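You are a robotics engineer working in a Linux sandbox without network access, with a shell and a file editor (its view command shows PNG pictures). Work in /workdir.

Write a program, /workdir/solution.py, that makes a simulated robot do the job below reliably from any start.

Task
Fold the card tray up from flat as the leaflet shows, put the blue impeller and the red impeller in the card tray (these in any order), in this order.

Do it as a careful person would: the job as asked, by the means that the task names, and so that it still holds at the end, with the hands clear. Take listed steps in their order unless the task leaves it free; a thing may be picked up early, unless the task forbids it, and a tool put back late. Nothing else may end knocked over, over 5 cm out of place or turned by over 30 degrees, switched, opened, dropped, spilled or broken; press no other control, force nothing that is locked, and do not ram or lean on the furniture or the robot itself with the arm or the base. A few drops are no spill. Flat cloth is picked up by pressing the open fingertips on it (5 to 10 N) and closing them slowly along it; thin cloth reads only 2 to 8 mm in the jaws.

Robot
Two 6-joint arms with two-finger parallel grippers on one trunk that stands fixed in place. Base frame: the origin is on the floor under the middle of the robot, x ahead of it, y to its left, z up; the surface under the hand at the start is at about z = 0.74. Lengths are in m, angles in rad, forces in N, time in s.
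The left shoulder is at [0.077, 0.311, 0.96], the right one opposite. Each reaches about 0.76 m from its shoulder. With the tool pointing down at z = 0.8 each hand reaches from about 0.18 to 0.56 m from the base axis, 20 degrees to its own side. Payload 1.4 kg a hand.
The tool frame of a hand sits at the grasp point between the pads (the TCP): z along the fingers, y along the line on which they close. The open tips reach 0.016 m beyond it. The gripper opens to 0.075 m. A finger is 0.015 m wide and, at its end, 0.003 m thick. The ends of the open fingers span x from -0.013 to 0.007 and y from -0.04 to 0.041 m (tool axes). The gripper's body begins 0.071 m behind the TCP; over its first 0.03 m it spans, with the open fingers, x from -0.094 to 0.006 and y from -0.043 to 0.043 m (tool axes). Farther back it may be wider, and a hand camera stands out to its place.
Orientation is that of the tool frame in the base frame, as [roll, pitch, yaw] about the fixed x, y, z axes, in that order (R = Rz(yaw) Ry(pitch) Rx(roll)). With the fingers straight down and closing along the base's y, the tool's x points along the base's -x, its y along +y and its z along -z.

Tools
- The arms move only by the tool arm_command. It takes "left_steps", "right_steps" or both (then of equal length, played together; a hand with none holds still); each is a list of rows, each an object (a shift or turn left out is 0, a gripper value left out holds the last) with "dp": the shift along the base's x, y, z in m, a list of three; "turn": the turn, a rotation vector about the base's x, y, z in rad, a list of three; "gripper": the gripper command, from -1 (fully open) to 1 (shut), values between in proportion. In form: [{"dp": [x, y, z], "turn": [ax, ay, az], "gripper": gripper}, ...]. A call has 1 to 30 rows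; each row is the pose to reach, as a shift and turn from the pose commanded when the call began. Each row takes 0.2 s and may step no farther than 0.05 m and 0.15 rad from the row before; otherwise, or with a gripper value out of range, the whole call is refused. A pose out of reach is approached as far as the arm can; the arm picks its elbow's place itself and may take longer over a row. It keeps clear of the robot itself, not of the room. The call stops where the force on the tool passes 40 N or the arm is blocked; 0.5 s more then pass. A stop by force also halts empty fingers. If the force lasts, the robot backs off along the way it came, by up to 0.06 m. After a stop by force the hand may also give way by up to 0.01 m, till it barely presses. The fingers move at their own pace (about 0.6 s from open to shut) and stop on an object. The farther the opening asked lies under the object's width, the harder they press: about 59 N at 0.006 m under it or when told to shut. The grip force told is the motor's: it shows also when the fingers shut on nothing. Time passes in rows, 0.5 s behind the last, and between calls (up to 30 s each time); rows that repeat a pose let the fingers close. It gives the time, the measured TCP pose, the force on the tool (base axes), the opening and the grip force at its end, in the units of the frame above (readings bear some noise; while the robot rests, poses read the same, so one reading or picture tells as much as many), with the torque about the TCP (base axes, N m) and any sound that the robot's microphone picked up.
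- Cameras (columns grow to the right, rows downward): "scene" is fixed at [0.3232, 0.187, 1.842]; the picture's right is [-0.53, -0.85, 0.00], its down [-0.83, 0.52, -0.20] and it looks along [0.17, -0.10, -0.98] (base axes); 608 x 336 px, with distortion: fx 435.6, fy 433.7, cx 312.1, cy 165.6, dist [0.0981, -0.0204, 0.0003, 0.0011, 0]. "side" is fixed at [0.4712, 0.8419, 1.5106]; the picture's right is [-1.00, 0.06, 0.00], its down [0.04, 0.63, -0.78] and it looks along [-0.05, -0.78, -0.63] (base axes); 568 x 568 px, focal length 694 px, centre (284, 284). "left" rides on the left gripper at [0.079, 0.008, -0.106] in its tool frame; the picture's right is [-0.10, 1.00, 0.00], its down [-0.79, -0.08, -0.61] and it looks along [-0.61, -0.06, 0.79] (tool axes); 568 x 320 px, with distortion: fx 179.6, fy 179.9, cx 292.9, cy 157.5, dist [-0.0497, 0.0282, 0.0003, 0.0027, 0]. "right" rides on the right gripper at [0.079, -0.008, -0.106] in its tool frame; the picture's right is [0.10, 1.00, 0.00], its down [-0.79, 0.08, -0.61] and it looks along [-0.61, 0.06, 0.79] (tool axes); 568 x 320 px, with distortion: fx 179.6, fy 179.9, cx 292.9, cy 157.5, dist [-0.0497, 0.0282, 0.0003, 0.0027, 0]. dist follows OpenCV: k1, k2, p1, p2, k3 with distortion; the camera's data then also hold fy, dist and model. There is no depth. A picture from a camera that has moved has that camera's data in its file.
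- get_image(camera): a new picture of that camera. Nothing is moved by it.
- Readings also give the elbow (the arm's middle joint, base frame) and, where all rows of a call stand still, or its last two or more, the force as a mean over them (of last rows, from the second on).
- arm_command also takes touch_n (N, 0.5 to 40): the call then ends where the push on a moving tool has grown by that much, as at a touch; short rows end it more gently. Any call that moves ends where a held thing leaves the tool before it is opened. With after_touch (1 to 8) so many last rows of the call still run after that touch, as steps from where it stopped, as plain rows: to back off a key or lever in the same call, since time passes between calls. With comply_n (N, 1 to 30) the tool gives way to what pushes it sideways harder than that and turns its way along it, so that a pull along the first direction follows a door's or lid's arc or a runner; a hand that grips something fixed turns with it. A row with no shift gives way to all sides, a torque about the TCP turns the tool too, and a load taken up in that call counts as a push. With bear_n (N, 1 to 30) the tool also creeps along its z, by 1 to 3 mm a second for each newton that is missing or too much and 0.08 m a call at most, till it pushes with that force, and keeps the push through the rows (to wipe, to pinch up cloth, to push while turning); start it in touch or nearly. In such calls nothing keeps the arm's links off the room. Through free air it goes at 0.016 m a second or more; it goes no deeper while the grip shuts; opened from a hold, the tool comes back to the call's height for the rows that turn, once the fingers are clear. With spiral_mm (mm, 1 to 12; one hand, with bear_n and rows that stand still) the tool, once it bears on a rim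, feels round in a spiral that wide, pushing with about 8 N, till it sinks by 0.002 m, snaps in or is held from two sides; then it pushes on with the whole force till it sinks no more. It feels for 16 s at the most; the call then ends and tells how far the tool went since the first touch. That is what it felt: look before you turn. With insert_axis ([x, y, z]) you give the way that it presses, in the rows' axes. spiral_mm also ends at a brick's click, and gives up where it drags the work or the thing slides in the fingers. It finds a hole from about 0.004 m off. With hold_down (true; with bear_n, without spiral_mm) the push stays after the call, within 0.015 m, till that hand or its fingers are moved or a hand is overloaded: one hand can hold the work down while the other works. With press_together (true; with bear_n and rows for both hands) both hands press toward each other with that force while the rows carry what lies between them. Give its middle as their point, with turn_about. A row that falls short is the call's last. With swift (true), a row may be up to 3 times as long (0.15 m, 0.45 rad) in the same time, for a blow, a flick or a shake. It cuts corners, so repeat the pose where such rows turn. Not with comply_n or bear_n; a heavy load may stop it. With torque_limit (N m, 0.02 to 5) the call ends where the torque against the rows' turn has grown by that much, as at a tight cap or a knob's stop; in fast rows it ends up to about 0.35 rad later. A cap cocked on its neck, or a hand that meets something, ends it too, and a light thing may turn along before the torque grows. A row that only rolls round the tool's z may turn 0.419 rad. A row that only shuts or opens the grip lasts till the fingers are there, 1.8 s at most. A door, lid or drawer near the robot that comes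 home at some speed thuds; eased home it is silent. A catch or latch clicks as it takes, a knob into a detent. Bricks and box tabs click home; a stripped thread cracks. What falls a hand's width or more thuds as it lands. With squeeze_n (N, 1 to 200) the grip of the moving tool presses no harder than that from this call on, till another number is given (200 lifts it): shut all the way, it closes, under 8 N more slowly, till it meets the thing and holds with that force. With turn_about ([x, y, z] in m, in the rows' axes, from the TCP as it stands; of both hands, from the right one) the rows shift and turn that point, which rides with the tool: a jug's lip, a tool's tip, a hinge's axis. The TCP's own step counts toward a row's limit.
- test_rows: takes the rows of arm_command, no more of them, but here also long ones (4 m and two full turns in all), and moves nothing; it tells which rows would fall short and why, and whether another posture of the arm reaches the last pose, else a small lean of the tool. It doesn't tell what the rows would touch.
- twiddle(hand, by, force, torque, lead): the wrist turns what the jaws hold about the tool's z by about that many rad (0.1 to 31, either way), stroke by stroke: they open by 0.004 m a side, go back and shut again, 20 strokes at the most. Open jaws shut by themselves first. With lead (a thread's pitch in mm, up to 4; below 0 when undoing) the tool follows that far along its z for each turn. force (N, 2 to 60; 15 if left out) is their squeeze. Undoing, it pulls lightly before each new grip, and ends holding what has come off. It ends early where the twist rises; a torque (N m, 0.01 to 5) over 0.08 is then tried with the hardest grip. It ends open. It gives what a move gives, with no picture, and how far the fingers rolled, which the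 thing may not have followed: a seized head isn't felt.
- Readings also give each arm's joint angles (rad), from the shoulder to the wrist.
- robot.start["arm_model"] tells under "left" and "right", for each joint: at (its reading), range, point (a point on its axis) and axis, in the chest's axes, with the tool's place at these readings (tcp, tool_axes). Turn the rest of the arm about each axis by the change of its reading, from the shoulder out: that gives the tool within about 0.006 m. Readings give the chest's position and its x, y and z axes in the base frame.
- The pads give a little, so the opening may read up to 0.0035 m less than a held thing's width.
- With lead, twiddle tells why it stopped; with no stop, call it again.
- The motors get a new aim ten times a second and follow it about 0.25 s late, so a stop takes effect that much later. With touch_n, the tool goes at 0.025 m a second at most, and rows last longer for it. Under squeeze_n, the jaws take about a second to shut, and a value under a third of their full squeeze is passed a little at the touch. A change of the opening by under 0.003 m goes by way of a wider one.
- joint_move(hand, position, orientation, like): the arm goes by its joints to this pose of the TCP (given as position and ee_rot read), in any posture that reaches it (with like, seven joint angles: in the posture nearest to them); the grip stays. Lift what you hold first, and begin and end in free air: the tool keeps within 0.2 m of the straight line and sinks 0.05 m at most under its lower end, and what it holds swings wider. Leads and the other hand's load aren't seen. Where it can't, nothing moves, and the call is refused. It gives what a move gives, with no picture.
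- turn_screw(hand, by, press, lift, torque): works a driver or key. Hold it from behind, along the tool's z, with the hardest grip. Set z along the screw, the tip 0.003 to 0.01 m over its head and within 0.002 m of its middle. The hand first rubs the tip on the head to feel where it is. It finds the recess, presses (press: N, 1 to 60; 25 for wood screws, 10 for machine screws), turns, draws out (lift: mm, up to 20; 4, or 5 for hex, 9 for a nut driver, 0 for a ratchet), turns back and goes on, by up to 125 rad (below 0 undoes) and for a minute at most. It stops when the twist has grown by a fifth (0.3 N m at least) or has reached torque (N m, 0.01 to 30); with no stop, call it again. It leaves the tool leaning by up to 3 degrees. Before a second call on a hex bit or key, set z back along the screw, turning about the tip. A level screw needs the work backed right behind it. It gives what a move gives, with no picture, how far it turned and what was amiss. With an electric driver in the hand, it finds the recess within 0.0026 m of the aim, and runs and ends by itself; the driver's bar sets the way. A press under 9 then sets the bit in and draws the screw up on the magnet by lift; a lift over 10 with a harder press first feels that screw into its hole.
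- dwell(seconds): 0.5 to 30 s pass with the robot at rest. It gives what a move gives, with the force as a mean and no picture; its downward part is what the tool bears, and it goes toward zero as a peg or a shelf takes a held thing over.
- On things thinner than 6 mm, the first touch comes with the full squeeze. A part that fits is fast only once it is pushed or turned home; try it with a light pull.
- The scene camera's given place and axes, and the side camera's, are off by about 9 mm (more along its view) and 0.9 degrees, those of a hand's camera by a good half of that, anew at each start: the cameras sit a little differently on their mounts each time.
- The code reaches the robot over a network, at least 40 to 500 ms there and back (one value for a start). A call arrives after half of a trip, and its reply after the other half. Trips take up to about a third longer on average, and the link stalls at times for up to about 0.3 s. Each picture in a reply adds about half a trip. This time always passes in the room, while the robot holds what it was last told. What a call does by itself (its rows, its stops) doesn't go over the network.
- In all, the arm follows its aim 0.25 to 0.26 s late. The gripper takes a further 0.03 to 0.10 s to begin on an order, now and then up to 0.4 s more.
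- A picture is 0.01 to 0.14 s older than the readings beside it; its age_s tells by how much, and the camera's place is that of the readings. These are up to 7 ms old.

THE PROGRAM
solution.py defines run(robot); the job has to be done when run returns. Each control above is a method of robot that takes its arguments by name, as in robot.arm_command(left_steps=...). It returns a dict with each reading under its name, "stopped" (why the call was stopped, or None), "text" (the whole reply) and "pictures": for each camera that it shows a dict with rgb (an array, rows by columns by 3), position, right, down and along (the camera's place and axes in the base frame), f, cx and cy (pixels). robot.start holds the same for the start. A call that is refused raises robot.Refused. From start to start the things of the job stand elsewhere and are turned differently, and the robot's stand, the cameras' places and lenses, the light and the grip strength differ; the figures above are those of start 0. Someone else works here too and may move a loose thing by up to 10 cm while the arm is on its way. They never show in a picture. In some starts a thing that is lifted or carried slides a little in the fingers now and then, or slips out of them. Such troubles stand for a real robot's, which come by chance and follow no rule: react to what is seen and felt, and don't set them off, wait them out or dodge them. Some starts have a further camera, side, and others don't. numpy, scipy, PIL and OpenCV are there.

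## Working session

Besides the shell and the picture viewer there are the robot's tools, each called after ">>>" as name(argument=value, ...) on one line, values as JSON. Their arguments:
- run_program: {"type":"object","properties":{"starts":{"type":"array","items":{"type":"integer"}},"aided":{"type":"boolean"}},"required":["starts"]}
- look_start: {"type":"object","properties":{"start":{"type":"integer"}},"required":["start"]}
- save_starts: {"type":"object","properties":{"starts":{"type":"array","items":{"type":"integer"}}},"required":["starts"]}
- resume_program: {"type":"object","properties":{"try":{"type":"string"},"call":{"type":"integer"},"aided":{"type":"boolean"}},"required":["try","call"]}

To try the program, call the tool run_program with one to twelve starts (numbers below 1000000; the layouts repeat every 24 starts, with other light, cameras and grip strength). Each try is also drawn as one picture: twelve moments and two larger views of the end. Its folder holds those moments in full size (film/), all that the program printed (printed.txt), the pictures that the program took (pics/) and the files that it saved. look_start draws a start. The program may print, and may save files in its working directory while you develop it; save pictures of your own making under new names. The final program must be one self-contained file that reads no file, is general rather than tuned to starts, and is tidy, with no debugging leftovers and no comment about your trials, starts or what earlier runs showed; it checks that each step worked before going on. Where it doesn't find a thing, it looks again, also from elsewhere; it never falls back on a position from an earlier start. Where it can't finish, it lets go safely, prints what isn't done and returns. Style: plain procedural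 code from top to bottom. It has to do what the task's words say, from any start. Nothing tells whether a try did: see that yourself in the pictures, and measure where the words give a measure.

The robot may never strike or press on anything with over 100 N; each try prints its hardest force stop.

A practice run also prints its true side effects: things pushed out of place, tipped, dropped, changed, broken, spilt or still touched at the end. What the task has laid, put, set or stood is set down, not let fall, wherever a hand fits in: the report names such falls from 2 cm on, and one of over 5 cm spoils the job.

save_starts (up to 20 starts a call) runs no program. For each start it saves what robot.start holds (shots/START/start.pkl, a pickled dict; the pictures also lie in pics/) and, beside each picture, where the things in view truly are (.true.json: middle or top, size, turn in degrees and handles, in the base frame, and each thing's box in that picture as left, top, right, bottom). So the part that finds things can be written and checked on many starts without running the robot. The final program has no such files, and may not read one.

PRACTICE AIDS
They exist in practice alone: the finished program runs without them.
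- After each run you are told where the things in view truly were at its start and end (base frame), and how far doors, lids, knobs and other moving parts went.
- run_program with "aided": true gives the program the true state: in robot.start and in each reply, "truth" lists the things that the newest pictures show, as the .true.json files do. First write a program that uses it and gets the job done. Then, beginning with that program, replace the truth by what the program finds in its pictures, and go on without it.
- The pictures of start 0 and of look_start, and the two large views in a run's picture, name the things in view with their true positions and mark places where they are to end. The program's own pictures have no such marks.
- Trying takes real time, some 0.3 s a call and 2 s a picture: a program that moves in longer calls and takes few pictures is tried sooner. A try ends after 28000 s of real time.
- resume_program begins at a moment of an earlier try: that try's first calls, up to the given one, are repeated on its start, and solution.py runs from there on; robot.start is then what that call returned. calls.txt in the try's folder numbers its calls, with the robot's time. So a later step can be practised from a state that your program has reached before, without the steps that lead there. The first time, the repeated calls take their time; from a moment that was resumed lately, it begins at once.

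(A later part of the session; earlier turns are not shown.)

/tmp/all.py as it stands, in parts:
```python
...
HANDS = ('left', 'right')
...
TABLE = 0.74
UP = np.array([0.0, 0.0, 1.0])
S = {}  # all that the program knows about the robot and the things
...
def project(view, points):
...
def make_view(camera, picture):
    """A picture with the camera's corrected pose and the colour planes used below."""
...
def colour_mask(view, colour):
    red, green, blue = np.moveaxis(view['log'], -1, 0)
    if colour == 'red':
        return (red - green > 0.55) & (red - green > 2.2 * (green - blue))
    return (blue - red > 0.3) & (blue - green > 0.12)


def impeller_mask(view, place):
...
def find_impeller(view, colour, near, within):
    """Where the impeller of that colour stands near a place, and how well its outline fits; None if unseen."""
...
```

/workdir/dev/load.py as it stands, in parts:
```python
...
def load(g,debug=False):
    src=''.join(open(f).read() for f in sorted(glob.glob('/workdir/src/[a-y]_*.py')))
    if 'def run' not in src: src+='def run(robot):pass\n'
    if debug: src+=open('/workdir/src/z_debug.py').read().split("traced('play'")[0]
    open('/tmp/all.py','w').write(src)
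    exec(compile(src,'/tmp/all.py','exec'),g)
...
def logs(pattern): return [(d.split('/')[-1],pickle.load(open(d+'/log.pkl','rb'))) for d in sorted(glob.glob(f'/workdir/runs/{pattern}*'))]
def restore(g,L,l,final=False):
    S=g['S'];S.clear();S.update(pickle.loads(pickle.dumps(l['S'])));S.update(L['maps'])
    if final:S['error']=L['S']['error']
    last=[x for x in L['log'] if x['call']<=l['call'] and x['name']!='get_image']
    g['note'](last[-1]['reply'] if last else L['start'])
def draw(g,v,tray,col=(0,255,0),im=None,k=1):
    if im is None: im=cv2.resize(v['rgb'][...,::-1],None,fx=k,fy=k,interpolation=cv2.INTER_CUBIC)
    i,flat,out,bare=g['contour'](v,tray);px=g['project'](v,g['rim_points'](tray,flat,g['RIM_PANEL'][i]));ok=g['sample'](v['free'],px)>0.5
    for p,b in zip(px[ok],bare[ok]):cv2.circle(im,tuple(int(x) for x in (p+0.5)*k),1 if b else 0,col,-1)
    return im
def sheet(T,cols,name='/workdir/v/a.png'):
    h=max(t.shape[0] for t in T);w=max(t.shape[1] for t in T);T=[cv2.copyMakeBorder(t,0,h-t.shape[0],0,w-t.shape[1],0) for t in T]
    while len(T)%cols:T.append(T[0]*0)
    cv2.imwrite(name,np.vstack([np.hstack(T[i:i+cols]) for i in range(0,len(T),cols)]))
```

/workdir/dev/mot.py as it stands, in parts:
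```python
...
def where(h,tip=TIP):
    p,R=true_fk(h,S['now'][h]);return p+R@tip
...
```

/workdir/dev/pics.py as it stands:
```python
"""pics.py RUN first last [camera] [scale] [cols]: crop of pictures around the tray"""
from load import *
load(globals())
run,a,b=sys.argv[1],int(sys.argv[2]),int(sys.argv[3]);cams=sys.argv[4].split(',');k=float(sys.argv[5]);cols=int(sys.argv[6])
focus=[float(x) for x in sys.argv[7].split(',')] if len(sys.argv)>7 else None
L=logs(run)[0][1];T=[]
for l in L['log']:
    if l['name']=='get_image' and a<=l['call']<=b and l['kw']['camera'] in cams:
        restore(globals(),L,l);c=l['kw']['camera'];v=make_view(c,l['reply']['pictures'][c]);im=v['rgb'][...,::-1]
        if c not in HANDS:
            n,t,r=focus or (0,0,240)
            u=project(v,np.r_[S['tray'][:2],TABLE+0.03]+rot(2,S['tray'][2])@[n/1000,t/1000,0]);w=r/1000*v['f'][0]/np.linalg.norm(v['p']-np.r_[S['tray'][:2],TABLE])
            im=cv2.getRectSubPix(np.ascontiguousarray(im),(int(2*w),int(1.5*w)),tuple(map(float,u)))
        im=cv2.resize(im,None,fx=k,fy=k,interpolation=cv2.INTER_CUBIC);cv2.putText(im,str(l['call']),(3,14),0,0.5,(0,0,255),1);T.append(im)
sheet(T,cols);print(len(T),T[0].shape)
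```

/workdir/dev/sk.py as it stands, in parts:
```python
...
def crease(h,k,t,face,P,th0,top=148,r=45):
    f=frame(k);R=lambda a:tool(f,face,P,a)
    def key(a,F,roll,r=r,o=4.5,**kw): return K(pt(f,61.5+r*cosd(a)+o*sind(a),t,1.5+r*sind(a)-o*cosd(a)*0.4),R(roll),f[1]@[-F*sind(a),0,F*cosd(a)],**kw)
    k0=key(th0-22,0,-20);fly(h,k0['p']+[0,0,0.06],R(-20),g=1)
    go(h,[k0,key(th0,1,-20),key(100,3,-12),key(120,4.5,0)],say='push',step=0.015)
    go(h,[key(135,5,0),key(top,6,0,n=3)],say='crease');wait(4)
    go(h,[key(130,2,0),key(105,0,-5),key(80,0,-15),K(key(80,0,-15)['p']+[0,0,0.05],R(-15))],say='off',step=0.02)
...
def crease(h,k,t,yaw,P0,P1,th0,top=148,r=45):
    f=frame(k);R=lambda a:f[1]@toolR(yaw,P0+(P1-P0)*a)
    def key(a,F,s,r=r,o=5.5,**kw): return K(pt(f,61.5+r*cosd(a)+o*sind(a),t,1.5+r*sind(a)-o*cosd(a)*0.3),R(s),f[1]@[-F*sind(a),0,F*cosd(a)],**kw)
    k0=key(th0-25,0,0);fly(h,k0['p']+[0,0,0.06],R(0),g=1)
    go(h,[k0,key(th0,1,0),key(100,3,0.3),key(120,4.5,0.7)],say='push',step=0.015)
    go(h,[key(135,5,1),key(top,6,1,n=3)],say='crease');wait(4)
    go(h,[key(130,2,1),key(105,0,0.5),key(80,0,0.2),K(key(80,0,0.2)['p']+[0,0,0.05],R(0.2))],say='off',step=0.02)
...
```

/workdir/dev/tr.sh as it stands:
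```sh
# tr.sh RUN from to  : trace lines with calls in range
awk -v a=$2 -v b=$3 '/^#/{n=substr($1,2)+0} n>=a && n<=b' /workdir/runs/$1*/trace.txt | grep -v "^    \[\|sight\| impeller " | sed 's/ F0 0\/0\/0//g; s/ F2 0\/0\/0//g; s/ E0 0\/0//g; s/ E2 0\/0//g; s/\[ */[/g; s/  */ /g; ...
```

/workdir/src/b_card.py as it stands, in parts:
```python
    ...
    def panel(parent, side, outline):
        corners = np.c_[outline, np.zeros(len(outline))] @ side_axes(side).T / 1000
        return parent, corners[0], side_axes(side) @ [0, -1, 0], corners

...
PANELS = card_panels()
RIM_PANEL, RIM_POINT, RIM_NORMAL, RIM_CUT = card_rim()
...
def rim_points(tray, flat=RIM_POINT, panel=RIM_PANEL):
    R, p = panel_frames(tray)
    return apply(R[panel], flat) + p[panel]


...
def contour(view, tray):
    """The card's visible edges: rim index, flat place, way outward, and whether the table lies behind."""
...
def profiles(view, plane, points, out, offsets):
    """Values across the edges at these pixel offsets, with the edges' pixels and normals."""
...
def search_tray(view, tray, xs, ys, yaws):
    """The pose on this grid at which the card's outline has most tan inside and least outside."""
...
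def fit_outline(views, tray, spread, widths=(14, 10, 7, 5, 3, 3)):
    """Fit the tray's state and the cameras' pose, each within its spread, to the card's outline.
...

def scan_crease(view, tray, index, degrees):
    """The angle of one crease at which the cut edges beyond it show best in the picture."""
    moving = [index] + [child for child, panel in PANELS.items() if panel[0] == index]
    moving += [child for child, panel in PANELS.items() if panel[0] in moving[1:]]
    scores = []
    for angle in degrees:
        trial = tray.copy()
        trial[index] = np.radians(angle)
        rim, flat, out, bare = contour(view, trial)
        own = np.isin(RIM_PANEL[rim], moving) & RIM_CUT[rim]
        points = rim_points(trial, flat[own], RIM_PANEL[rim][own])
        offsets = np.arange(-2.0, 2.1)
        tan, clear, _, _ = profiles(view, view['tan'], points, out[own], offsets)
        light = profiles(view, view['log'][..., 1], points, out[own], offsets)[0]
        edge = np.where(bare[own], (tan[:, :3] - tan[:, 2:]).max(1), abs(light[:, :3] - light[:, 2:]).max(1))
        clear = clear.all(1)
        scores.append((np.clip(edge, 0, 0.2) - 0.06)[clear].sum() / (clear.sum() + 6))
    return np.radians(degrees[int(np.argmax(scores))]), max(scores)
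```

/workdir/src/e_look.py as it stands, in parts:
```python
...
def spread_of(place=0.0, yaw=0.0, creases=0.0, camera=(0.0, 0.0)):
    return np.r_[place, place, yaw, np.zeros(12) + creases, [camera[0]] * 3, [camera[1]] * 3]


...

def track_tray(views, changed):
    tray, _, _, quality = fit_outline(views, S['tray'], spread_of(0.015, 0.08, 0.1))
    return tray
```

```bash
cd /workdir/dev; cat > t_track.py <<'E'
from load import *
load(globals(),True)
def revive(v):
    v=dict(v);v['log']=np.log(cv2.GaussianBlur(v['rgb'].astype(np.float32),(0,0),0.6)+6);v['tan']=v['log'][...,0]-v['log'][...,2];v['free']=v['free'].astype(np.float32);return v
def cases(pats):
    for pat in pats:
        for f in sorted(glob.glob(f'/workdir/cache/{pat}*')):
            for k in pickle.load(open(f,'rb')):
                k['views']=[revive(v) for v in k['views']];k['run']=f.split('/')[-1][:-4];yield k
if __name__=='__main__':
    for k in cases(sys.argv[1:]):
        t=k['truth'].copy();t[:3]+=k['offset'];d=k['guess']-t
        print(k['run'][:3],k['call'],''.join(c[:2] for c in k['cams']),'guess-true',np.round(d[:3]*[1000,1000,57.3]).astype(int),{i:(int(np.degrees(k['guess'][i])),int(np.degrees(t[i]))) for i in range(3,15) if abs(d[i])>0.14},'ch',[c[0] for c in k['changed']])
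E
python3 t_track.py 042_start16 047 042_start10 | cut -c1-150
```

```text
042 57 lescsi guess-true [0 0 0] {} ch []
042 66 lescsi guess-true [ 3 -2  0] {} ch [3]
042 75 lescsi guess-true [ 6 -3  0] {} ch [3]
042 82 scsi guess-true [ 2 -2  0] {} ch []
042 86 lescsi guess-true [ 1 -1  0] {} ch []
042 95 lescsi guess-true [ 5 -4 -1] {} ch [3]
042 104 lescsi guess-true [ 7 -3  0] {} ch [3]
042 116 lescsi guess-true [-14  -9  -1] {} ch [3, 5, 8]
042 121 lescsi guess-true [ 1 -2  0] {} ch []
042 130 lescsi guess-true [0 1 0] {} ch [4]
042 139 scsi guess-true [-5 -2 -1] {} ch []
042 143 lescsi guess-true [ 0 -2  0] {4: (19, 33)} ch []
042 147 lescsi guess-true [0 2 0] {} ch []
042 161 lescsi guess-true [-12   4   0] {6: (0, -15), 7: (0, -15)} ch [4, 7, 6]
042 166 lescsi guess-true [ 1  7 -1] {} ch []
042 181 lescsi guess-true [ 0 -3 -1] {} ch [3, 5, 8]
042 186 lescsi guess-true [ 2 -1  0] {} ch [4]
042 196 riscsi guess-true [4 0 0] {} ch []
042 204 riscsi guess-true [ 3 -1 -1] {} ch [7]
042 211 lescsi guess-true [ 1  1 -1] {} ch [3]
042 220 riscsi guess-true [ 7 -7 -1] {} ch []
042 228 riscsi guess-true [-4  0 -1] {} ch [8]
042 235 riscsi guess-true [ 1 -2  0] {} ch [4]
042 244 lescsi guess-true [ 2 -1 -1] {} ch []
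042 252 lescsi guess-true [ 2 -2 -1] {} ch [6]
042 259 riscsi guess-true [ 2 -3 -1] {} ch [3]
042 268 lescsi guess-true [ 3  1 -1] {} ch []
042 276 lescsi guess-true [-3 -1  0] {} ch [5]
042 281 lescsi guess-true [ 2  0 -1] {} ch []
042 290 lescsi guess-true [-2  7  2] {} ch [13]
042 297 lescsi guess-true [ 2  0 -1] {} ch [9]
042 311 lescsi guess-true [ 0  4 -1] {} ch [9]
042 318 lescsi guess-true [4 3 0] {3: (74, 88)} ch [3]
042 327 riscsi guess-true [ 4 -3  0] {} ch []
042 336 riscsi guess-true [-3 -2  0] {14: (20, 9)} ch [14]
042 347 scsi guess-true [-2 -5  0] {} ch []
042 351 lescsi guess-true [ 2 -4  0] {} ch [3]
042 360 riscsi guess-true [ 2  1 -1] {} ch []
042 367 riscsi guess-true [-2 -5  0] {} ch [10]
042 375 riscsi guess-true [-2 -5  0] {10: (50, 58)} ch [10]
042 393 riscsi guess-true [-1 -1 -1] {10: (90, 13), 12: (80, 53), 14: (100, 36)} ch [10]
042 398 riscsi guess-true [-2 -5 -1] {} ch []
042 405 riscsi guess-true [-1 -3 -1] {10: (39, 25), 12: (1, 53)} ch [10]
042 413 riscsi guess-true [-1 -5 -1] {10: (50, 14)} ch [10]
042 418 riscsi guess-true [-2 -1  0] {} ch []
042 425 riscsi guess-true [-1 -3  0] {10: (39, 25), 12: (1, 57)} ch [10]
042 433 riscsi guess-true [-1 -6 -1] {10: (50, 14)} ch [10]
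042 438 riscsi guess-true [ 0 -2  0] {} ch []
042 445 riscsi guess-true [-2 -4  0] {10: (39, 25), 12: (1, 60)} ch [10]
042 453 riscsi guess-true [-2 -6 -1] {10: (50, 14)} ch [10]
042 458 riscsi guess-true [-2 -1  0] {} ch []
042 465 riscsi guess-true [-2 -3 -1] {10: (39, 25), 12: (1, 61)} ch [10]
042 473 riscsi guess-true [-1 -5 -1] {10: (50, 14)} ch [10]
042 478 riscsi guess-true [-2  0  0] {} ch []
042 485 riscsi guess-true [-2 -4 -1] {10: (39, 23), 12: (1, 62)} ch [10]
042 490 riscsi guess-true [-1 -6 -1] {} ch []
042 497 riscsi guess-true [-3 -2  0] {10: (39, 25), 12: (1, 62)} ch [10]
042 505 riscsi guess-true [-1 -5 -1] {10: (50, 14)} ch [10]
042 510 riscsi guess-true [-1 -1  0] {} ch []
042 517 riscsi guess-true [-2 -3 -1] {10: (39, 24), 12: (1, 62)} ch [10]
042 522 riscsi guess-true [-2 -5  0] {} ch []
042 529 riscsi guess-true [-2 -2  0] {10: (39, 25), 12: (1, 62)} ch [10]
042 537 riscsi guess-true [-1 -6  0] {10: (50, 14)} ch [10]
047 281 lescsi guess-true [ 2  0 -1] {} ch []
047 307 lescsi guess-true [-4  4  0] {9: (0, 89), 11: (0, 80), 13: (0, 98)} ch []
047 314 lescsi guess-true [3 3 0] {3: (74, 87)} ch [3]
047 323 riscsi guess-true [4 1 0] {} ch []
047 349 riscsi guess-true [-1 -3 -1] {7: (80, 89), 10: (0, 89), 12: (1, 78), 14: (0, 100)} ch []
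047 363 scsi guess-true [-1 -4 -1] {} ch []
047 371 scsi guess-true [ 2 -5  0] {} ch []
047 386 scsi guess-true [ 2 -5  0] {} ch []
047 392 scsi guess-true [ 2 -5  0] {} ch []
047 399 scsi guess-true [ 2 -5  0] {} ch []
047 405 scsi guess-true [ 2 -5  0] {} ch []
042 57 riscsi guess-true [0 0 0] {} ch []
042 67 riscsi guess-true [3 2 0] {} ch [3]
042 76 riscsi guess-true [ 4  1 -1] {} ch [3]
042 85 riscsi guess-true [ 2  1 -1] {} ch [3]
042 92 lescsi guess-true [ 2  2 -1] {} ch []
042 99 scsi guess-true [-14   2  -1] {} ch []
042 103 lescsi guess-true [1 0 0] {} ch []
042 116 lescsi guess-true [-14   5  -1] {} ch [3, 5, 8]
042 123 riscsi guess-true [3 1 0] {} ch []
042 132 scsi guess-true [ 0 -4  0] {} ch []
042 136 riscsi guess-true [ 1 -2  0] {} ch []
042 145 scsi guess-true [ 0 -3  0] {} ch []
042 149 riscsi guess-true [ 1 -1  0] {4: (7, 24)} ch []
042 158 scsi guess-true [-1 -4  0] {} ch []
042 162 riscsi guess-true [ 0 -1  0] {4: (24, 36)} ch []
042 166 riscsi guess-true [-1 -4 -1] {} ch []
042 173 scsi guess-true [ 1 -5  0] {} ch []
042 177 riscsi guess-true [ 1 -2  0] {} ch []
042 192 riscsi guess-true [  1 -10  -1] {6: (0, -12), 7: (0, -12)} ch [4, 7, 6]
042 197 riscsi guess-true [  2 -10   0] {} ch []
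042 211 riscsi guess-true [0 2 1] {} ch [3, 5, 8]
042 217 lescsi guess-true [ 2 -3 -1] {} ch [4]
042 226 riscsi guess-true [0 0 0] {} ch []
042 234 riscsi guess-true [1 2 0] {} ch [7]
042 241 lescsi guess-true [1 0 0] {} ch [3]
042 250 riscsi guess-true [1 1 0] {} ch []
042 258 riscsi guess-true [-5  2 -1] {} ch [8]
042 265 riscsi guess-true [2 0 0] {} ch [4]
042 274 lescsi guess-true [3 1 0] {} ch []
042 282 lescsi guess-true [ 1 -1 -1] {} ch [6]
042 289 riscsi guess-true [0 0 0] {} ch [3]
042 298 lescsi guess-true [7 1 0] {} ch []
042 306 lescsi guess-true [-4  0 -1] {} ch [5]
042 311 lescsi guess-true [-1  0 -1] {} ch []
042 320 lescsi guess-true [3 1 0] {4: (86, 69), 13: (20, 1)} ch [13]
042 332 lescsi guess-true [0 0 0] {} ch [13]
042 339 lescsi guess-true [1 0 0] {} ch [9]
042 347 lescsi guess-true [ 2 -4 -1] {9: (50, 89), 11: (55, 16), 13: (35, 109)} ch [9]
042 358 lescsi guess-true [0 1 0] {9: (50, 70), 11: (55, 7), 13: (35, 76)} ch [9]
042 376 lescsi guess-true [ 2  1 -1] {9: (90, 48), 11: (80, 24), 13: (100, 72)} ch [9]
042 386 lescsi guess-true [0 2 0] {11: (55, 24), 13: (35, 72)} ch [9]
042 396 lescsi guess-true [ 2  2 -1] {11: (55, 24), 13: (35, 72)} ch [9]
042 406 lescsi guess-true [ 3  2 -1] {11: (55, 24), 13: (35, 72)} ch [9]
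042 416 lescsi guess-true [2 2 0] {11: (55, 24), 13: (35, 72)} ch [9]
042 426 lescsi guess-true [ 2  1 -1] {11: (55, 24), 13: (35, 72)} ch [9]
042 439 scsi guess-true [ 3  3 -1] {} ch []
042 443 riscsi guess-true [-4  2  1] {3: (88, 73)} ch [3]
042 465 lescsi guess-true [8 5 0] {9: (90, 14), 11: (80, 24), 13: (100, 72)} ch [9]
042 470 lescsi guess-true [ 2  2 -1] {} ch []
042 477 lescsi guess-true [1 1 0] {9: (39, 24), 11: (1, 24)} ch [9]
```

```bash
cd /workdir; python3 - <<'E'
import re
s=open('src/b_card.py').read()
i=s.index('def scan_crease')
s=s[:i]+'''def beyond(crease):
    """The panels that turn with a crease."""
    return [crease] + [other for child, panel in PANELS.items() if panel[0] == crease for other in beyond(child)]


def edge_evidence(view, tray, panels):
    """How plainly the cut edges of these panels show in the picture: summed evidence, and the number of points."""
    rim, flat, out, bare = contour(view, tray)
    own = np.isin(RIM_PANEL[rim], panels) & (RIM_CUT[rim] | bare)
    points, offsets = rim_points(tray, flat[own], RIM_PANEL[rim][own]), np.arange(-2.0, 2.1)
    tan, clear, _, _ = profiles(view, view['tan'], points, out[own], offsets)
    light = profiles(view, view['log'][..., 1], points, out[own], offsets)[0]
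    edge = np.where(bare[own], (tan[:, :3] - tan[:, 2:]).max(1), abs(light[:, :3] - light[:, 2:]).max(1))
    clear = clear.all(1)
    return (np.clip(edge, 0, 0.2) - 0.06)[clear].sum(), clear.sum()


def scan_creases(views, trays, creases, choices):
    """Of these choices (degrees), the angles of the creases that suit the pictures best; each has its own state of the tray."""
    scores = []
    for angles in choices:
        evidence = np.zeros(2)
        for view, tray in zip(views, trays):
            trial = tray.copy()
            trial[creases] = np.radians(angles)
            evidence += edge_evidence(view, trial, beyond(np.min(creases)))
        scores.append(evidence[0] / (evidence[1] + 15))
    return np.radians(choices[int(np.argmax(scores))])

'''
open('src/b_card.py','w').write(s)
s=open('src/e_look.py').read()
i=s.index('def track_tray')
s=s[:i]+'''def track_tray(views, changed):
    """The tray's state in these pictures, starting from what is believed."""
    tray, _, _, quality = fit_outline(views, S['tray'], spread_of(0.015, 0.06))
    trays = [fit_outline([view], tray, spread_of(0.003, 0.012), (5, 3, 3))[0] for view in views]
    for creases, choices in changed:
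        tray[creases] = scan_creases(views, trays, creases, choices)
        for each in trays:
            each[creases] = tray[creases]
    tray, _, _, quality = fit_outline(views, tray, spread_of(0.005, 0.02, 0.04), (5, 3, 3))
    S['q'] = quality
    return tray


'''
open('src/e_look.py','w').write(s)
E
cat >> dev/t_track.py <<'E'
E
cat > dev/t_track2.py <<'E'
from t_track import *
import t_track
G=t_track.__dict__
noside='noside' in sys.argv
for k in cases([a for a in sys.argv[1:] if a!='noside']):
    t=k['truth'].copy();t[:3]+=k['offset']
    g=k['guess'].copy()
    ch=[]
    for c,r in k['changed']:
        if c>=9: continue
        ch.append((c,r))
    for i in range(9,15):
        if np.isfinite(t[i]): g[i]=t[i]
    S['tray']=g.copy();t0=time.time()
    views=k['views'][:-1] if noside and k['cams'][-1]=='side' else k['views']
    r=G['track_tray'](views,ch);d=r-t
    print(k['run'][:3],k['run'][9:],k['call'],''.join(c[0] for c in k['cams']),np.round(d[:3]*[1000,1000,57.3]).astype(int),'q%.2f'%S['q'],{i:(int(np.degrees(r[i])),int(np.degrees(t[i]))) for i in range(3,15) if abs(d[i])>0.07},[c[0] for c in ch],'%.1fs'%(time.time()-t0))
E
cd dev; python3 t_track2.py 042_start5 040_start10 2>&1 | cut -c1-150
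```

```text
042 5 56 rss [ 1 -1  0] q1.00 {} [] 0.2s
042 5 65 rss [1 0 0] q1.00 {} [4] 0.3s
042 5 74 rss [1 0 0] q1.00 {} [4] 0.3s
042 5 86 rss [ 0 -1  0] q0.90 {} [4, 7, 6] 0.6s
042 5 90 rss [0 0 0] q1.00 {} [] 0.2s
042 5 99 rss [ 0 -1  0] q0.93 {} [3] 0.3s
042 5 108 rss [ 0 -1  0] q0.95 {} [3] 0.3s
042 5 117 rss [ 1 -2  1] q0.94 {} [3] 0.3s
042 5 130 rss [1 0 0] q0.74 {5: (-5, 0), 8: (-40, 0)} [3, 5, 8] 0.6s
042 5 135 lss [0 1 0] q0.72 {} [4] 0.3s
042 5 144 rss [0 2 1] q0.83 {} [] 0.2s
042 5 152 rss [ 0 -1  1] q0.77 {} [7] 0.4s
042 5 159 lss [ 1 -1  0] q0.91 {4: (89, 85)} [3] 0.3s
042 5 168 rss [ 0 -1  0] q0.83 {} [] 0.2s
042 5 176 rss [ 1 -1  0] q0.83 {} [8] 0.4s
042 5 183 rss [1 2 0] q0.74 {} [4] 0.3s
042 5 192 lss [0 0 0] q0.84 {4: (87, 82)} [] 0.2s
042 5 200 lss [0 1 0] q0.78 {} [6] 0.4s
042 5 207 rss [0 0 0] q0.80 {} [3] 0.3s
042 5 216 lss [-1  0  0] q0.78 {} [] 0.2s
042 5 224 lss [1 2 0] q0.75 {4: (88, 84), 5: (79, 86)} [5] 0.4s
042 5 229 lss [-1  3  0] q0.75 {} [] 0.2s
042 5 238 lss [-3  1  0] q0.67 {4: (84, 76)} [] 0.2s
042 5 248 lss [-3  1  0] q0.69 {} [] 0.2s
042 5 258 lss [-3  1  0] q0.65 {} [] 0.2s
042 5 268 lss [-3  1  0] q0.67 {} [] 0.2s
042 5 275 lss [-4  2  0] q0.69 {} [] 0.2s
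042 5 294 lss [0 1 0] q0.91 {6: (88, 76)} [] 0.2s
042 5 304 lss [0 0 0] q0.80 {6: (76, 88)} [] 0.2s
042 5 314 lss [0 1 0] q0.81 {} [] 0.2s
042 5 324 lss [0 0 0] q0.82 {} [] 0.2s
042 5 334 lss [0 1 0] q0.82 {} [] 0.2s
042 5 344 lss [-1  0  0] q0.82 {4: (89, 85)} [] 0.2s
042 5 354 lss [0 1 0] q0.82 {} [] 0.2s
042 5 364 lss [-2 -3  0] q0.81 {9: (31, 36)} [] 0.2s
042 5 374 lss [0 1 0] q0.85 {4: (89, 85)} [] 0.2s
040 10 57 rss [-3 -1  0] q0.83 {} [] 0.2s
040 10 66 rss [-2 -2  0] q0.85 {3: (23, 17)} [3] 0.3s
040 10 75 rss [-2 -1  0] q0.90 {3: (22, 29)} [3] 0.3s
040 10 80 lss [-3  0  0] q0.92 {} [] 0.2s
040 10 87 ss [-2 -1  0] q0.96 {} [] 0.1s
040 10 91 lss [-2 -1  0] q0.98 {} [] 0.2s
040 10 98 ss [-2 -1  0] q0.96 {} [] 0.1s
040 10 102 lss [-3 -2  0] q0.98 {} [] 0.2s
040 10 114 lss [-2 -1  0] q0.97 {5: (-40, 0)} [3, 5, 8] 0.6s
040 10 120 rss [-4 -3  0] q0.91 {} [] 0.2s
040 10 129 rss [-5 -5  0] q0.83 {3: (44, 40), 4: (23, 16)} [4] 0.3s
040 10 138 rss [-5 -4  0] q0.84 {4: (33, 29)} [4] 0.3s
040 10 142 rss [-4 -3  0] q0.90 {} [] 0.2s
040 10 149 ss [-1 -1  0] q0.93 {} [] 0.1s
040 10 153 rss [-4 -2  0] q0.87 {} [] 0.2s
040 10 166 rss [-3 -2  0] q0.88 {} [4, 7, 6] 0.6s
040 10 170 rss [-3 -1  0] q0.88 {3: (35, 39)} [] 0.2s
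040 10 184 rss [-3 -2  0] q0.85 {} [3, 5, 8] 0.6s
040 10 189 lss [-4  0  0] q0.83 {} [3] 0.3s
040 10 197 rss [-3 -5  0] q0.64 {} [] 0.2s
040 10 205 rss [-3 -4  0] q0.71 {4: (91, 86)} [7] 0.5s
040 10 213 rss [-3 -5  0] q0.73 {4: (91, 86)} [7] 0.4s
040 10 221 rss [-3 -6  0] q0.72 {4: (91, 86)} [7] 0.4s
040 10 229 rss [-3 -5  0] q0.71 {4: (91, 86)} [7] 0.4s
040 10 237 rss [-3 -6  0] q0.72 {4: (92, 86)} [7] 0.4s
040 10 245 rss [-3 -6  0] q0.69 {4: (92, 86)} [7] 0.4s
040 10 253 rss [-3 -7  0] q0.64 {4: (92, 86), 7: (15, 11)} [7] 0.4s
040 10 261 rss [-2 -6  0] q0.70 {4: (92, 86)} [7] 0.4s
040 10 269 rss [-2 -7 -1] q0.65 {4: (92, 86), 7: (16, 12)} [7] 0.5s
040 10 277 rss [-3 -7 -1] q0.63 {4: (92, 86), 7: (16, 12)} [7] 0.4s
040 10 285 rss [-3 -6  0] q0.66 {4: (91, 86), 7: (16, 12)} [7] 0.4s
040 10 293 rss [-4 -8  0] q0.60 {4: (91, 86), 7: (17, 12)} [7] 0.4s
```

```bash
cd /workdir/dev; cat > t_show.py <<'E'
from t_track import *
import t_track
G=t_track.__dict__
T=[]
want=[int(x) for x in sys.argv[2].split(',')]
for k in cases([sys.argv[1]]):
    if k['call'] not in want: continue
    t=k['truth'].copy();t[:3]+=k['offset'];g=k['guess'].copy();t=np.where(np.isnan(t),g,t);g[9:]=t[9:]
    S['tray']=g.copy();r=G['track_tray'](k['views'],[c for c in k['changed'] if np.min(c[0])<9])
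    for v,c in zip(k['views'],k['cams']):
        K=1 if c in HANDS else 2
        im=draw(G,v,r,k=K)
        if c not in HANDS:
            u=project(v,np.r_[r[:2],TABLE+0.03])*K
            im=cv2.getRectSubPix(im,(568,400),tuple(map(float,u)))
        T.append(im)
sheet(T,len(k['views']) if len(sys.argv)<4 else int(sys.argv[3]))
E
python3 t_show.py 040_start10 66,75,114 3
```

```text
(no output)
```

View /workdir/v/a.png

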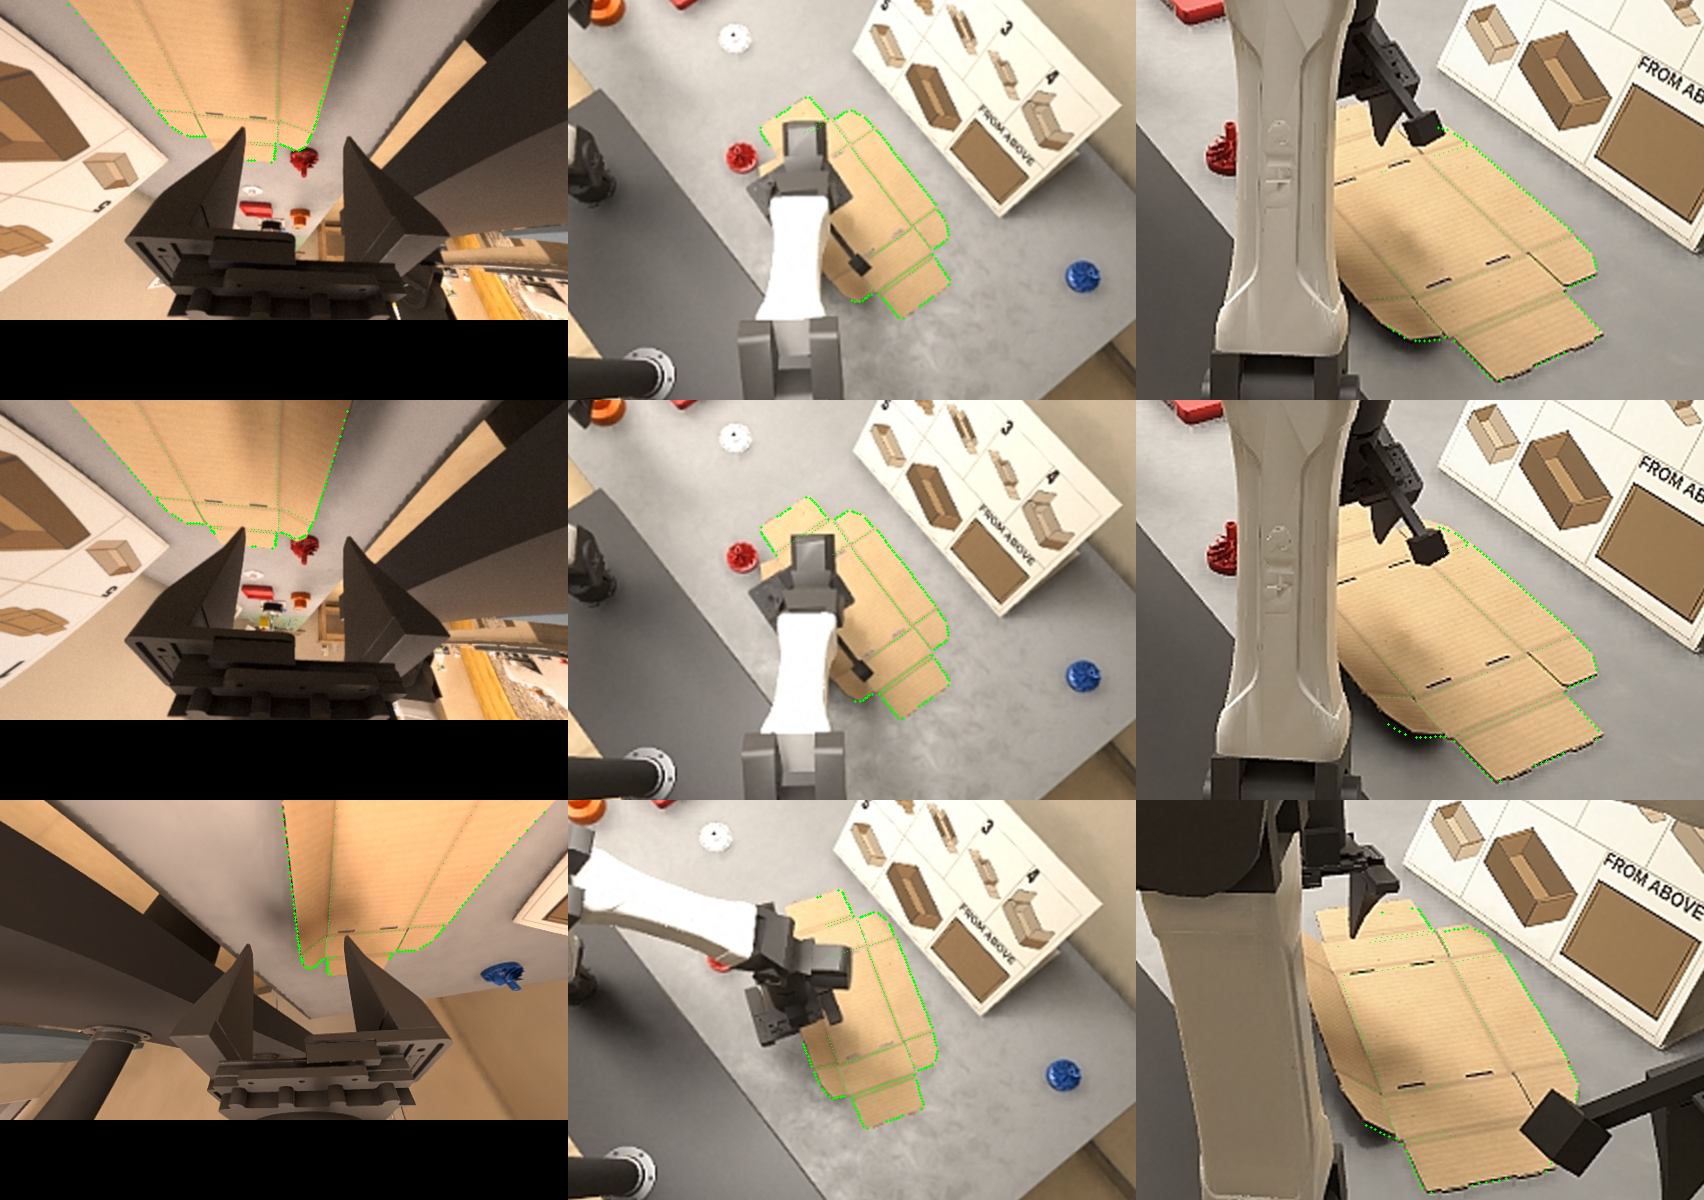

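```bash
cd /workdir; python3 - <<'E'
s=open('src/b_card.py').read()
s=s.replace('''        scores.append(evidence[0] / (evidence[1] + 15))
''','''        scores.append(evidence[0] / (evidence[1] + 15) - 0.015 * np.mean(abs(trial - trays[0])[creases]))
''')
open('src/b_card.py','w').write(s)
s=open('src/e_look.py').read()
s=s.replace('''    tray, _, _, quality = fit_outline(views, S['tray'], spread_of(0.015, 0.06))
''','''    belief, steps = S['tray'], np.arange(-0.13, 0.131, 0.01)
    tray, _, _, quality = fit_outline(views, belief, spread_of(0.015, 0.06))
    for view in views:
        if quality < 0.7:
            found = search_tray(view, belief, belief[0] + steps, belief[1] + steps, belief[2] + np.radians(np.arange(-30, 31, 5)))
            found, _, _, better = fit_outline(views, found, spread_of(0.015, 0.06))
            if better > quality + 0.05:
                tray, quality = found, better
''')
open('src/e_look.py','w').write(s)
E
cat > dev/t_track2.py <<'E'
from t_track import *
import t_track
G=t_track.__dict__
opts=[a for a in sys.argv[1:] if not a[0].isdigit()]
rng=np.random.default_rng(0);n=0;bad=0;T=0
for k in cases([a for a in sys.argv[1:] if a[0].isdigit()]):
    t=k['truth'].copy();t[:3]+=k['offset']
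    g=k['guess'].copy()
    ch=[(c,r) for c,r in k['changed'] if c<9]
    for i in range(9,15):
        if np.isfinite(t[i]): g[i]=t[i]
    if 'move' in opts:
        a=rng.uniform(0,7);g[:3]+=np.r_[rng.uniform(0.02,0.1)*np.array([np.cos(a),np.sin(a)]),rng.uniform(-0.3,0.3)]
    if 'wrong' in opts:
        if not ch: continue
        c,r=ch[0];g[c]=np.radians(rng.choice(r))
    S['tray']=g.copy();t0=time.time()
    views=k['views'][:-1] if 'noside' in opts and k['cams'][-1]=='side' else k['views']
    r=G['track_tray'](views,ch);d=r-t;n+=1;T+=time.time()-t0
    e={i:(int(np.degrees(g[i])),int(np.degrees(r[i])),int(np.degrees(t[i]))) for i in range(3,15) if abs(d[i])>0.12}
    if e or np.hypot(*d[:2])>0.009 or abs(d[2])>0.04 or S['q']<0.55:
        bad+=1;print(k['run'][:3],k['run'][9:],k['call'],''.join(c[0] for c in k['cams']),np.round(d[:3]*[1000,1000,57.3]).astype(int),'q%.2f'%S['q'],e,[c[0] for c in ch])
print(bad,'of',n,'%.1fs each'%(T/n))
E
cd dev; (python3 t_track2.py 042 047 039 move noside > /tmp/o1 2>&1 &  python3 t_track2.py 042 039 040 wrong noside > /tmp/o2 2>&1; wait); cut -c1-130 /tmp/o1 | tail -50; cut -c1-130 /tmp/o2 | tail -40
```

```text
042 10 67 rss [ 1 -1 -1] q0.97 {3: (20, 23, 14)} [3]
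042 10 136 rss [ 1 -1  0] q0.95 {4: (1, 0, 7)} []
042 10 149 rss [ 2 -1  0] q0.81 {4: (7, 9, 24)} []
042 10 192 rss [ 4 -2  0] q0.85 {7: (0, 0, -12)} [4, 7, 6]
042 10 258 rss [0 1 0] q0.86 {8: (82, 80, 87)} [8]
042 10 347 lss [ 2 -2 -1] q0.74 {3: (88, 84, 91)} []
042 16 116 lss [ 1 -1  0] q0.99 {5: (0, -14, 0)} [3, 5, 8]
042 16 244 lss [-8 60 -4] q0.63 {} []
042 16 311 lss [ 2  0 -1] q0.81 {6: (85, 81, 89)} []
042 16 367 rss [-1 -2  0] q0.69 {9: (89, 97, 89)} []
042 16 405 rss [-1  0  0] q0.76 {9: (89, 98, 89)} []
042 16 425 rss [-1  0  0] q0.75 {9: (89, 98, 89)} []
042 16 445 rss [-2 -1  0] q0.75 {9: (89, 98, 89)} []
042 16 465 rss [-1 -1 -1] q0.75 {9: (89, 98, 89)} []
042 16 485 rss [-1 -1 -1] q0.77 {9: (89, 98, 89)} []
042 16 497 rss [-1 -1  0] q0.73 {9: (89, 98, 89)} []
042 16 517 rss [-2 -1  0] q0.75 {9: (89, 98, 89)} []
042 16 529 rss [-1  0  0] q0.76 {9: (89, 98, 89)} []
042 5 130 rss [ 1 -2  0] q0.72 {5: (0, -9, 0)} [3, 5, 8]
042 5 238 lss [-3  1  0] q0.78 {4: (84, 84, 76)} []
042 5 294 lss [0 1 0] q0.92 {6: (88, 88, 76)} []
042 5 304 lss [0 1 0] q0.97 {6: (76, 76, 88)} []
047 16 323 rss [-2 -2  0] q0.63 {9: (89, 98, 89)} []
047 16 349 rss [-1 -4 -1] q0.71 {7: (80, 82, 89)} []
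039 17 124 r [-1  3 -1] q0.63 {4: (3, 3, 21)} []
039 17 131 r [ 0  6 -1] q0.92 {3: (0, 3, 16)} []
039 3 115 r [13 14  0] q0.58 {4: (0, 0, 16)} []
039 3 122 r [6 8 0] q0.64 {4: (16, 19, 31)} []
039 3 129 r [ 9 10 -1] q0.86 {3: (0, 7, 17)} []
039 8 123 r [12 -4  3] q0.35 {4: (0, 6, 18)} []
039 8 130 r [10  6 -1] q0.87 {3: (0, 3, 18)} []
31 of 208 0.3s each
042 10 67 rss [ 1 -1 -1] q0.97 {3: (44, 23, 14)} [3]
042 10 192 rss [ 4 -2  0] q0.84 {7: (0, 0, -12)} [4, 7, 6]
042 10 258 rss [0 1 0] q0.86 {8: (75, 80, 87)} [8]
042 16 116 lss [ 1 -1  0] q0.98 {5: (0, -19, 0)} [3, 5, 8]
042 16 130 lss [ 1 -2  0] q0.96 {4: (12, 5, 19)} [4]
042 16 204 rss [ 1 -2  0] q0.82 {7: (20, 75, 85)} [7]
042 16 211 lss [-7  0 -1] q0.72 {3: (94, 82, 73), 4: (85, 78, 86)} [3]
042 5 130 rss [ 0 -2  0] q0.72 {5: (0, -9, 0)} [3, 5, 8]
042 5 224 lss [0 2 0] q0.85 {5: (55, 74, 86)} [5]
040 10 75 rss [-3  0  0] q0.95 {3: (32, 21, 29)} [3]
040 10 166 rss [-2 -1 -1] q0.91 {7: (0, 0, -12)} [4, 7, 6]
040 10 184 rss [-3 -1  0] q0.94 {8: (0, 10, 0)} [3, 5, 8]
040 10 189 lss [-18   0  -3] q0.52 {3: (98, 96, 73), 4: (85, 72, 85)} [3]
13 of 90 0.4s each
```

```bash
cd /workdir; bash dev/tr.sh 047 349 410 200 | grep -v "LOOK" | sed 's/@.*//' | head -60; grep "impeller" runs/047*/trace.txt | head; cd dev; python3 pics.py 047 349 410 left,right 1 3
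```

```text
#350 t545 fly right 
 ** ['heard: click, click']
#351 t548 r [-94 0 62] err [1 0 0] F [0 0 -12] gap 0.0/37 
#352 t550 r [-94 0 92] err [2 0 2] F [0 0 -2] gap 0.0/38 
#352 t550 ==== STEP blue
#353 t552 l [56 63 33] err [3 1 -3] F [-1 0 -2] gap 36.0/0 
#354 t553 l [56 65 95] err [1 1 -1] F [0 0 0] gap 36.0/0 
#355 t557 fly left 
#356 t561 fly right 
#358 t562 r pick to [-332 -305 70] err [-1 -1 1] F [0 -1 0] gap 44.1/0 
#359 t565 r pick to [-332 -305 40] err [0 -5 9] F [0 0 0] gap 0.0/40 
#361 t571 fly right 
#363 t571 ==== STEP blue
#364 t576 fly right 
#366 t577 r pick to [-337 -303 70] err [0 1 -1] F [0 -1 0] gap 43.8/0 
#367 t580 r pick to [-337 -303 40] err [1 0 1] F [0 0 1] gap 0.0/40 
#369 t586 fly right 
#371 t586 ==== STEP blue
#372 t590 fly right 
#374 t592 r pick to [-336 -313 70] err [0 3 -3] F [0 -1 0] gap 43.8/0 
#375 t595 r pick to [-336 -313 40] err [0 0 1] F [0 0 0] gap 10.1/52 
#376 t597 r pick to [-336 -313 112] err [2 6 -14] F [0 0 1] gap 10.1/52 
#377 t599 r set_down to [-307 -122 112] err [1 5 -8] F [0 0 1] gap 10.1/52 
#378 t601 r set_down to [-307 -122 38] err [0 0 3] F [0 -1 -1] gap 10.1/51 
#379 t603 r set_down to [-307 -122 115] err [0 -1 1] F [0 0 0] gap 32.2/0 
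#379 t603 set down ('right', 'blue', np.float64(22.804140630149078), 62, array([0.54, -0.32]), 0)
#379 t603 ==== -> False
#379 t603 ==== STEP blue
#380 t605 fly right 
#382 t607 r pick to [-304 -129 68] err [-1 -3 1] F [0 -1 -2] gap 44.1/0 
#383 t610 r pick to [-304 -129 38] err [-1 -1 -1] F [0 0 0] gap 10.4/52 
#384 t612 r pick to [-304 -129 111] err [0 3 -5] F [0 0 1] gap 10.4/52 
#387 t615 r set_down to [-36 0 111] err [4 2 -4] F [0 0 1] gap 10.4/52 
#388 t617 r set_down to [-36 0 39] err [1 5 1] F [0 -1 -1] gap 10.4/52 
#389 t619 r set_down to [-36 0 114] err [2 1 0] F [0 0 0] gap 31.6/0 
#389 t619 set down ('right', 'blue', np.float64(14.916339091178722), 15, array([0.387, -0.065]), 3)
#390 t622 fly right 
#392 t622 ==== -> True
#392 t622 ==== STEP red
#393 t626 fly left 
#395 t627 l pick to [328 50 68] err [1 2 -3] F [0 0 2] gap 44.1/0 
#396 t630 l pick to [328 50 38] err [2 1 -1] F [-1 0 -1] gap 10.4/52 
#397 t632 l pick to [328 50 111] err [3 2 -2] F [-1 0 0] gap 10.4/52 
#400 t635 l set_down to [36 0 111] err [5 4 -8] F [1 1 4] gap 10.4/52 
#401 t637 l set_down to [36 0 39] err [1 2 3] F [-1 -1 -3] gap 10.4/52 
#402 t639 l set_down to [36 0 114] err [0 1 -3] F [0 0 1] gap 32.5/0 
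#402 t639 set down ('left', 'red', np.float64(-53.76750252234587), 15, array([0.379, 0.007]), 3)
#403 t643 fly left 
#405 t643 ==== -> True
#405 t643 end; wall 428 s, cpu 4 s 22:27:31
#359 t565 TROUBLE the right hand does not hold the blue impeller ['put_in', 'set_aside', 'pick', 'check_gap']
#367 t580 TROUBLE the right hand does not hold the blue impeller ['put_in', 'set_aside', 'pick', 'check_gap']
#399 t632 impeller red (array([0.308, 0.317, 0.74 ]), np.float64(0.421505376344086))
5 (320, 568, 3)
```

View /workdir/v/a.png

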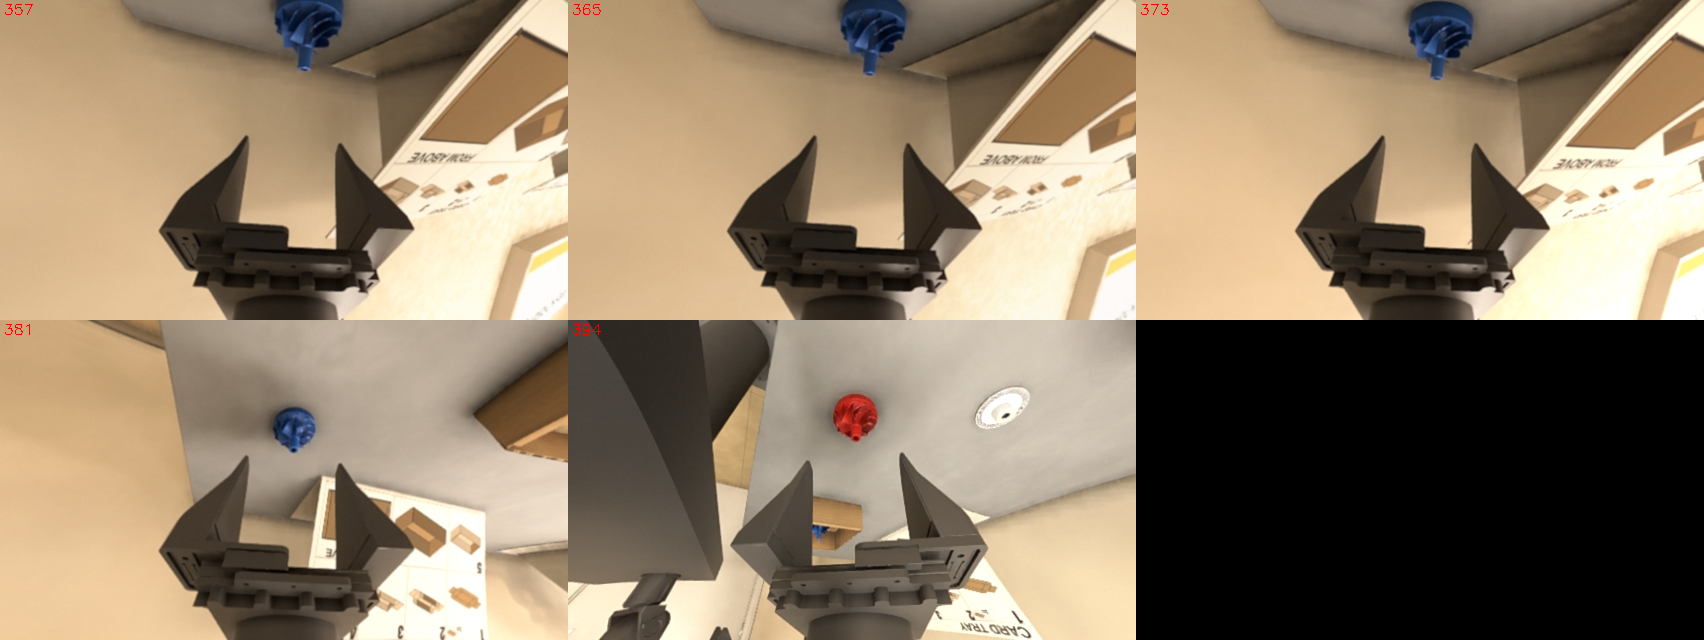

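```bash
cd /workdir/dev; cat > t_imp.py <<'E'
from load import *
load(globals(),True)
T=[]
for pat in sys.argv[1:]:
  for name,L in logs(pat):
    for l in L['log']:
        if l['name']!='get_image' or l['kw']['camera'] not in HANDS: continue
        if l['call']<50: continue
        restore(globals(),L,l);c=l['kw']['camera'];v=None
        for t in l['reply'].get('truth') or []:
            if t['name'] in('blue impeller','red impeller'):
                col=t['name'].split()[0];tp=np.r_[t['centre'][:2],TABLE]
                v=v or make_view(c,l['reply']['pictures'][c])
                if np.linalg.norm(tp-v['p'])>0.27: continue
                f=find_impeller(v,col,tp,0.1)
                if not f: continue
                m=impeller_mask(v,f[0])&(v['free']>0.5);b=colour_mask(v,col)&(v['free']>0.5)&(cv2.dilate(m.astype(np.uint8),np.ones((21,21)))>0)
                w=lambda m:np.ptp(np.argwhere(m)[:,1])+1
                print(name[:3],l['call'],c[0],col,'d %.0f h %.0f'%(np.linalg.norm(f[0]-v['p'])*1000,(v['p'][2]-TABLE)*1000),np.round((f[0]-tp)*1000)[:2],'match %.2f area %.3f width %d/%d'%(f[1],np.sqrt(b.sum()/m.sum()),w(b),w(m)))
                u=project(v,f[0]+0.02*UP);im=cv2.resize(v['rgb'][...,::-1],None,fx=3,fy=3,interpolation=cv2.INTER_CUBIC)
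                for mm,cc in((m,(0,255,0)),(b,(0,255,255))):
                    cs,_=cv2.findContours(cv2.resize(mm.astype(np.uint8),None,fx=3,fy=3,interpolation=0),cv2.RETR_LIST,cv2.CHAIN_APPROX_NONE);cv2.drawContours(im,cs,-1,cc,1)
                if f[1]>0.7:T.append(cv2.getRectSubPix(im,(280,280),tuple(map(float,u*3))))
sheet(T[:18],6)
E
python3 t_imp.py 047 042_start10 040_start3 | head -50
```

```text
047 279 l red d 257 h 209 [-5.  3.] match 0.94 area 0.975 width 79/80
047 305 l red d 270 h 211 [-5.  2.] match 0.93 area 0.971 width 83/87
047 357 r blue d 178 h 92 [-14.  -4.] match 0.90 area 0.964 width 68/77
047 365 r blue d 182 h 91 [-14.  -0.] match 0.89 area 0.952 width 65/74
047 373 r blue d 185 h 88 [-11.   1.] match 0.86 area 0.932 width 64/70
047 381 r blue d 249 h 200 [-5.  3.] match 0.88 area 0.937 width 41/43
047 394 l red d 245 h 204 [-6.  3.] match 0.94 area 0.976 width 45/45
042 337 l red d 175 h 173 [15. -9.] match 0.64 area 0.845 width 76/82
042 475 l red d 188 h 185 [15. -9.] match 0.73 area 0.884 width 88/91
```

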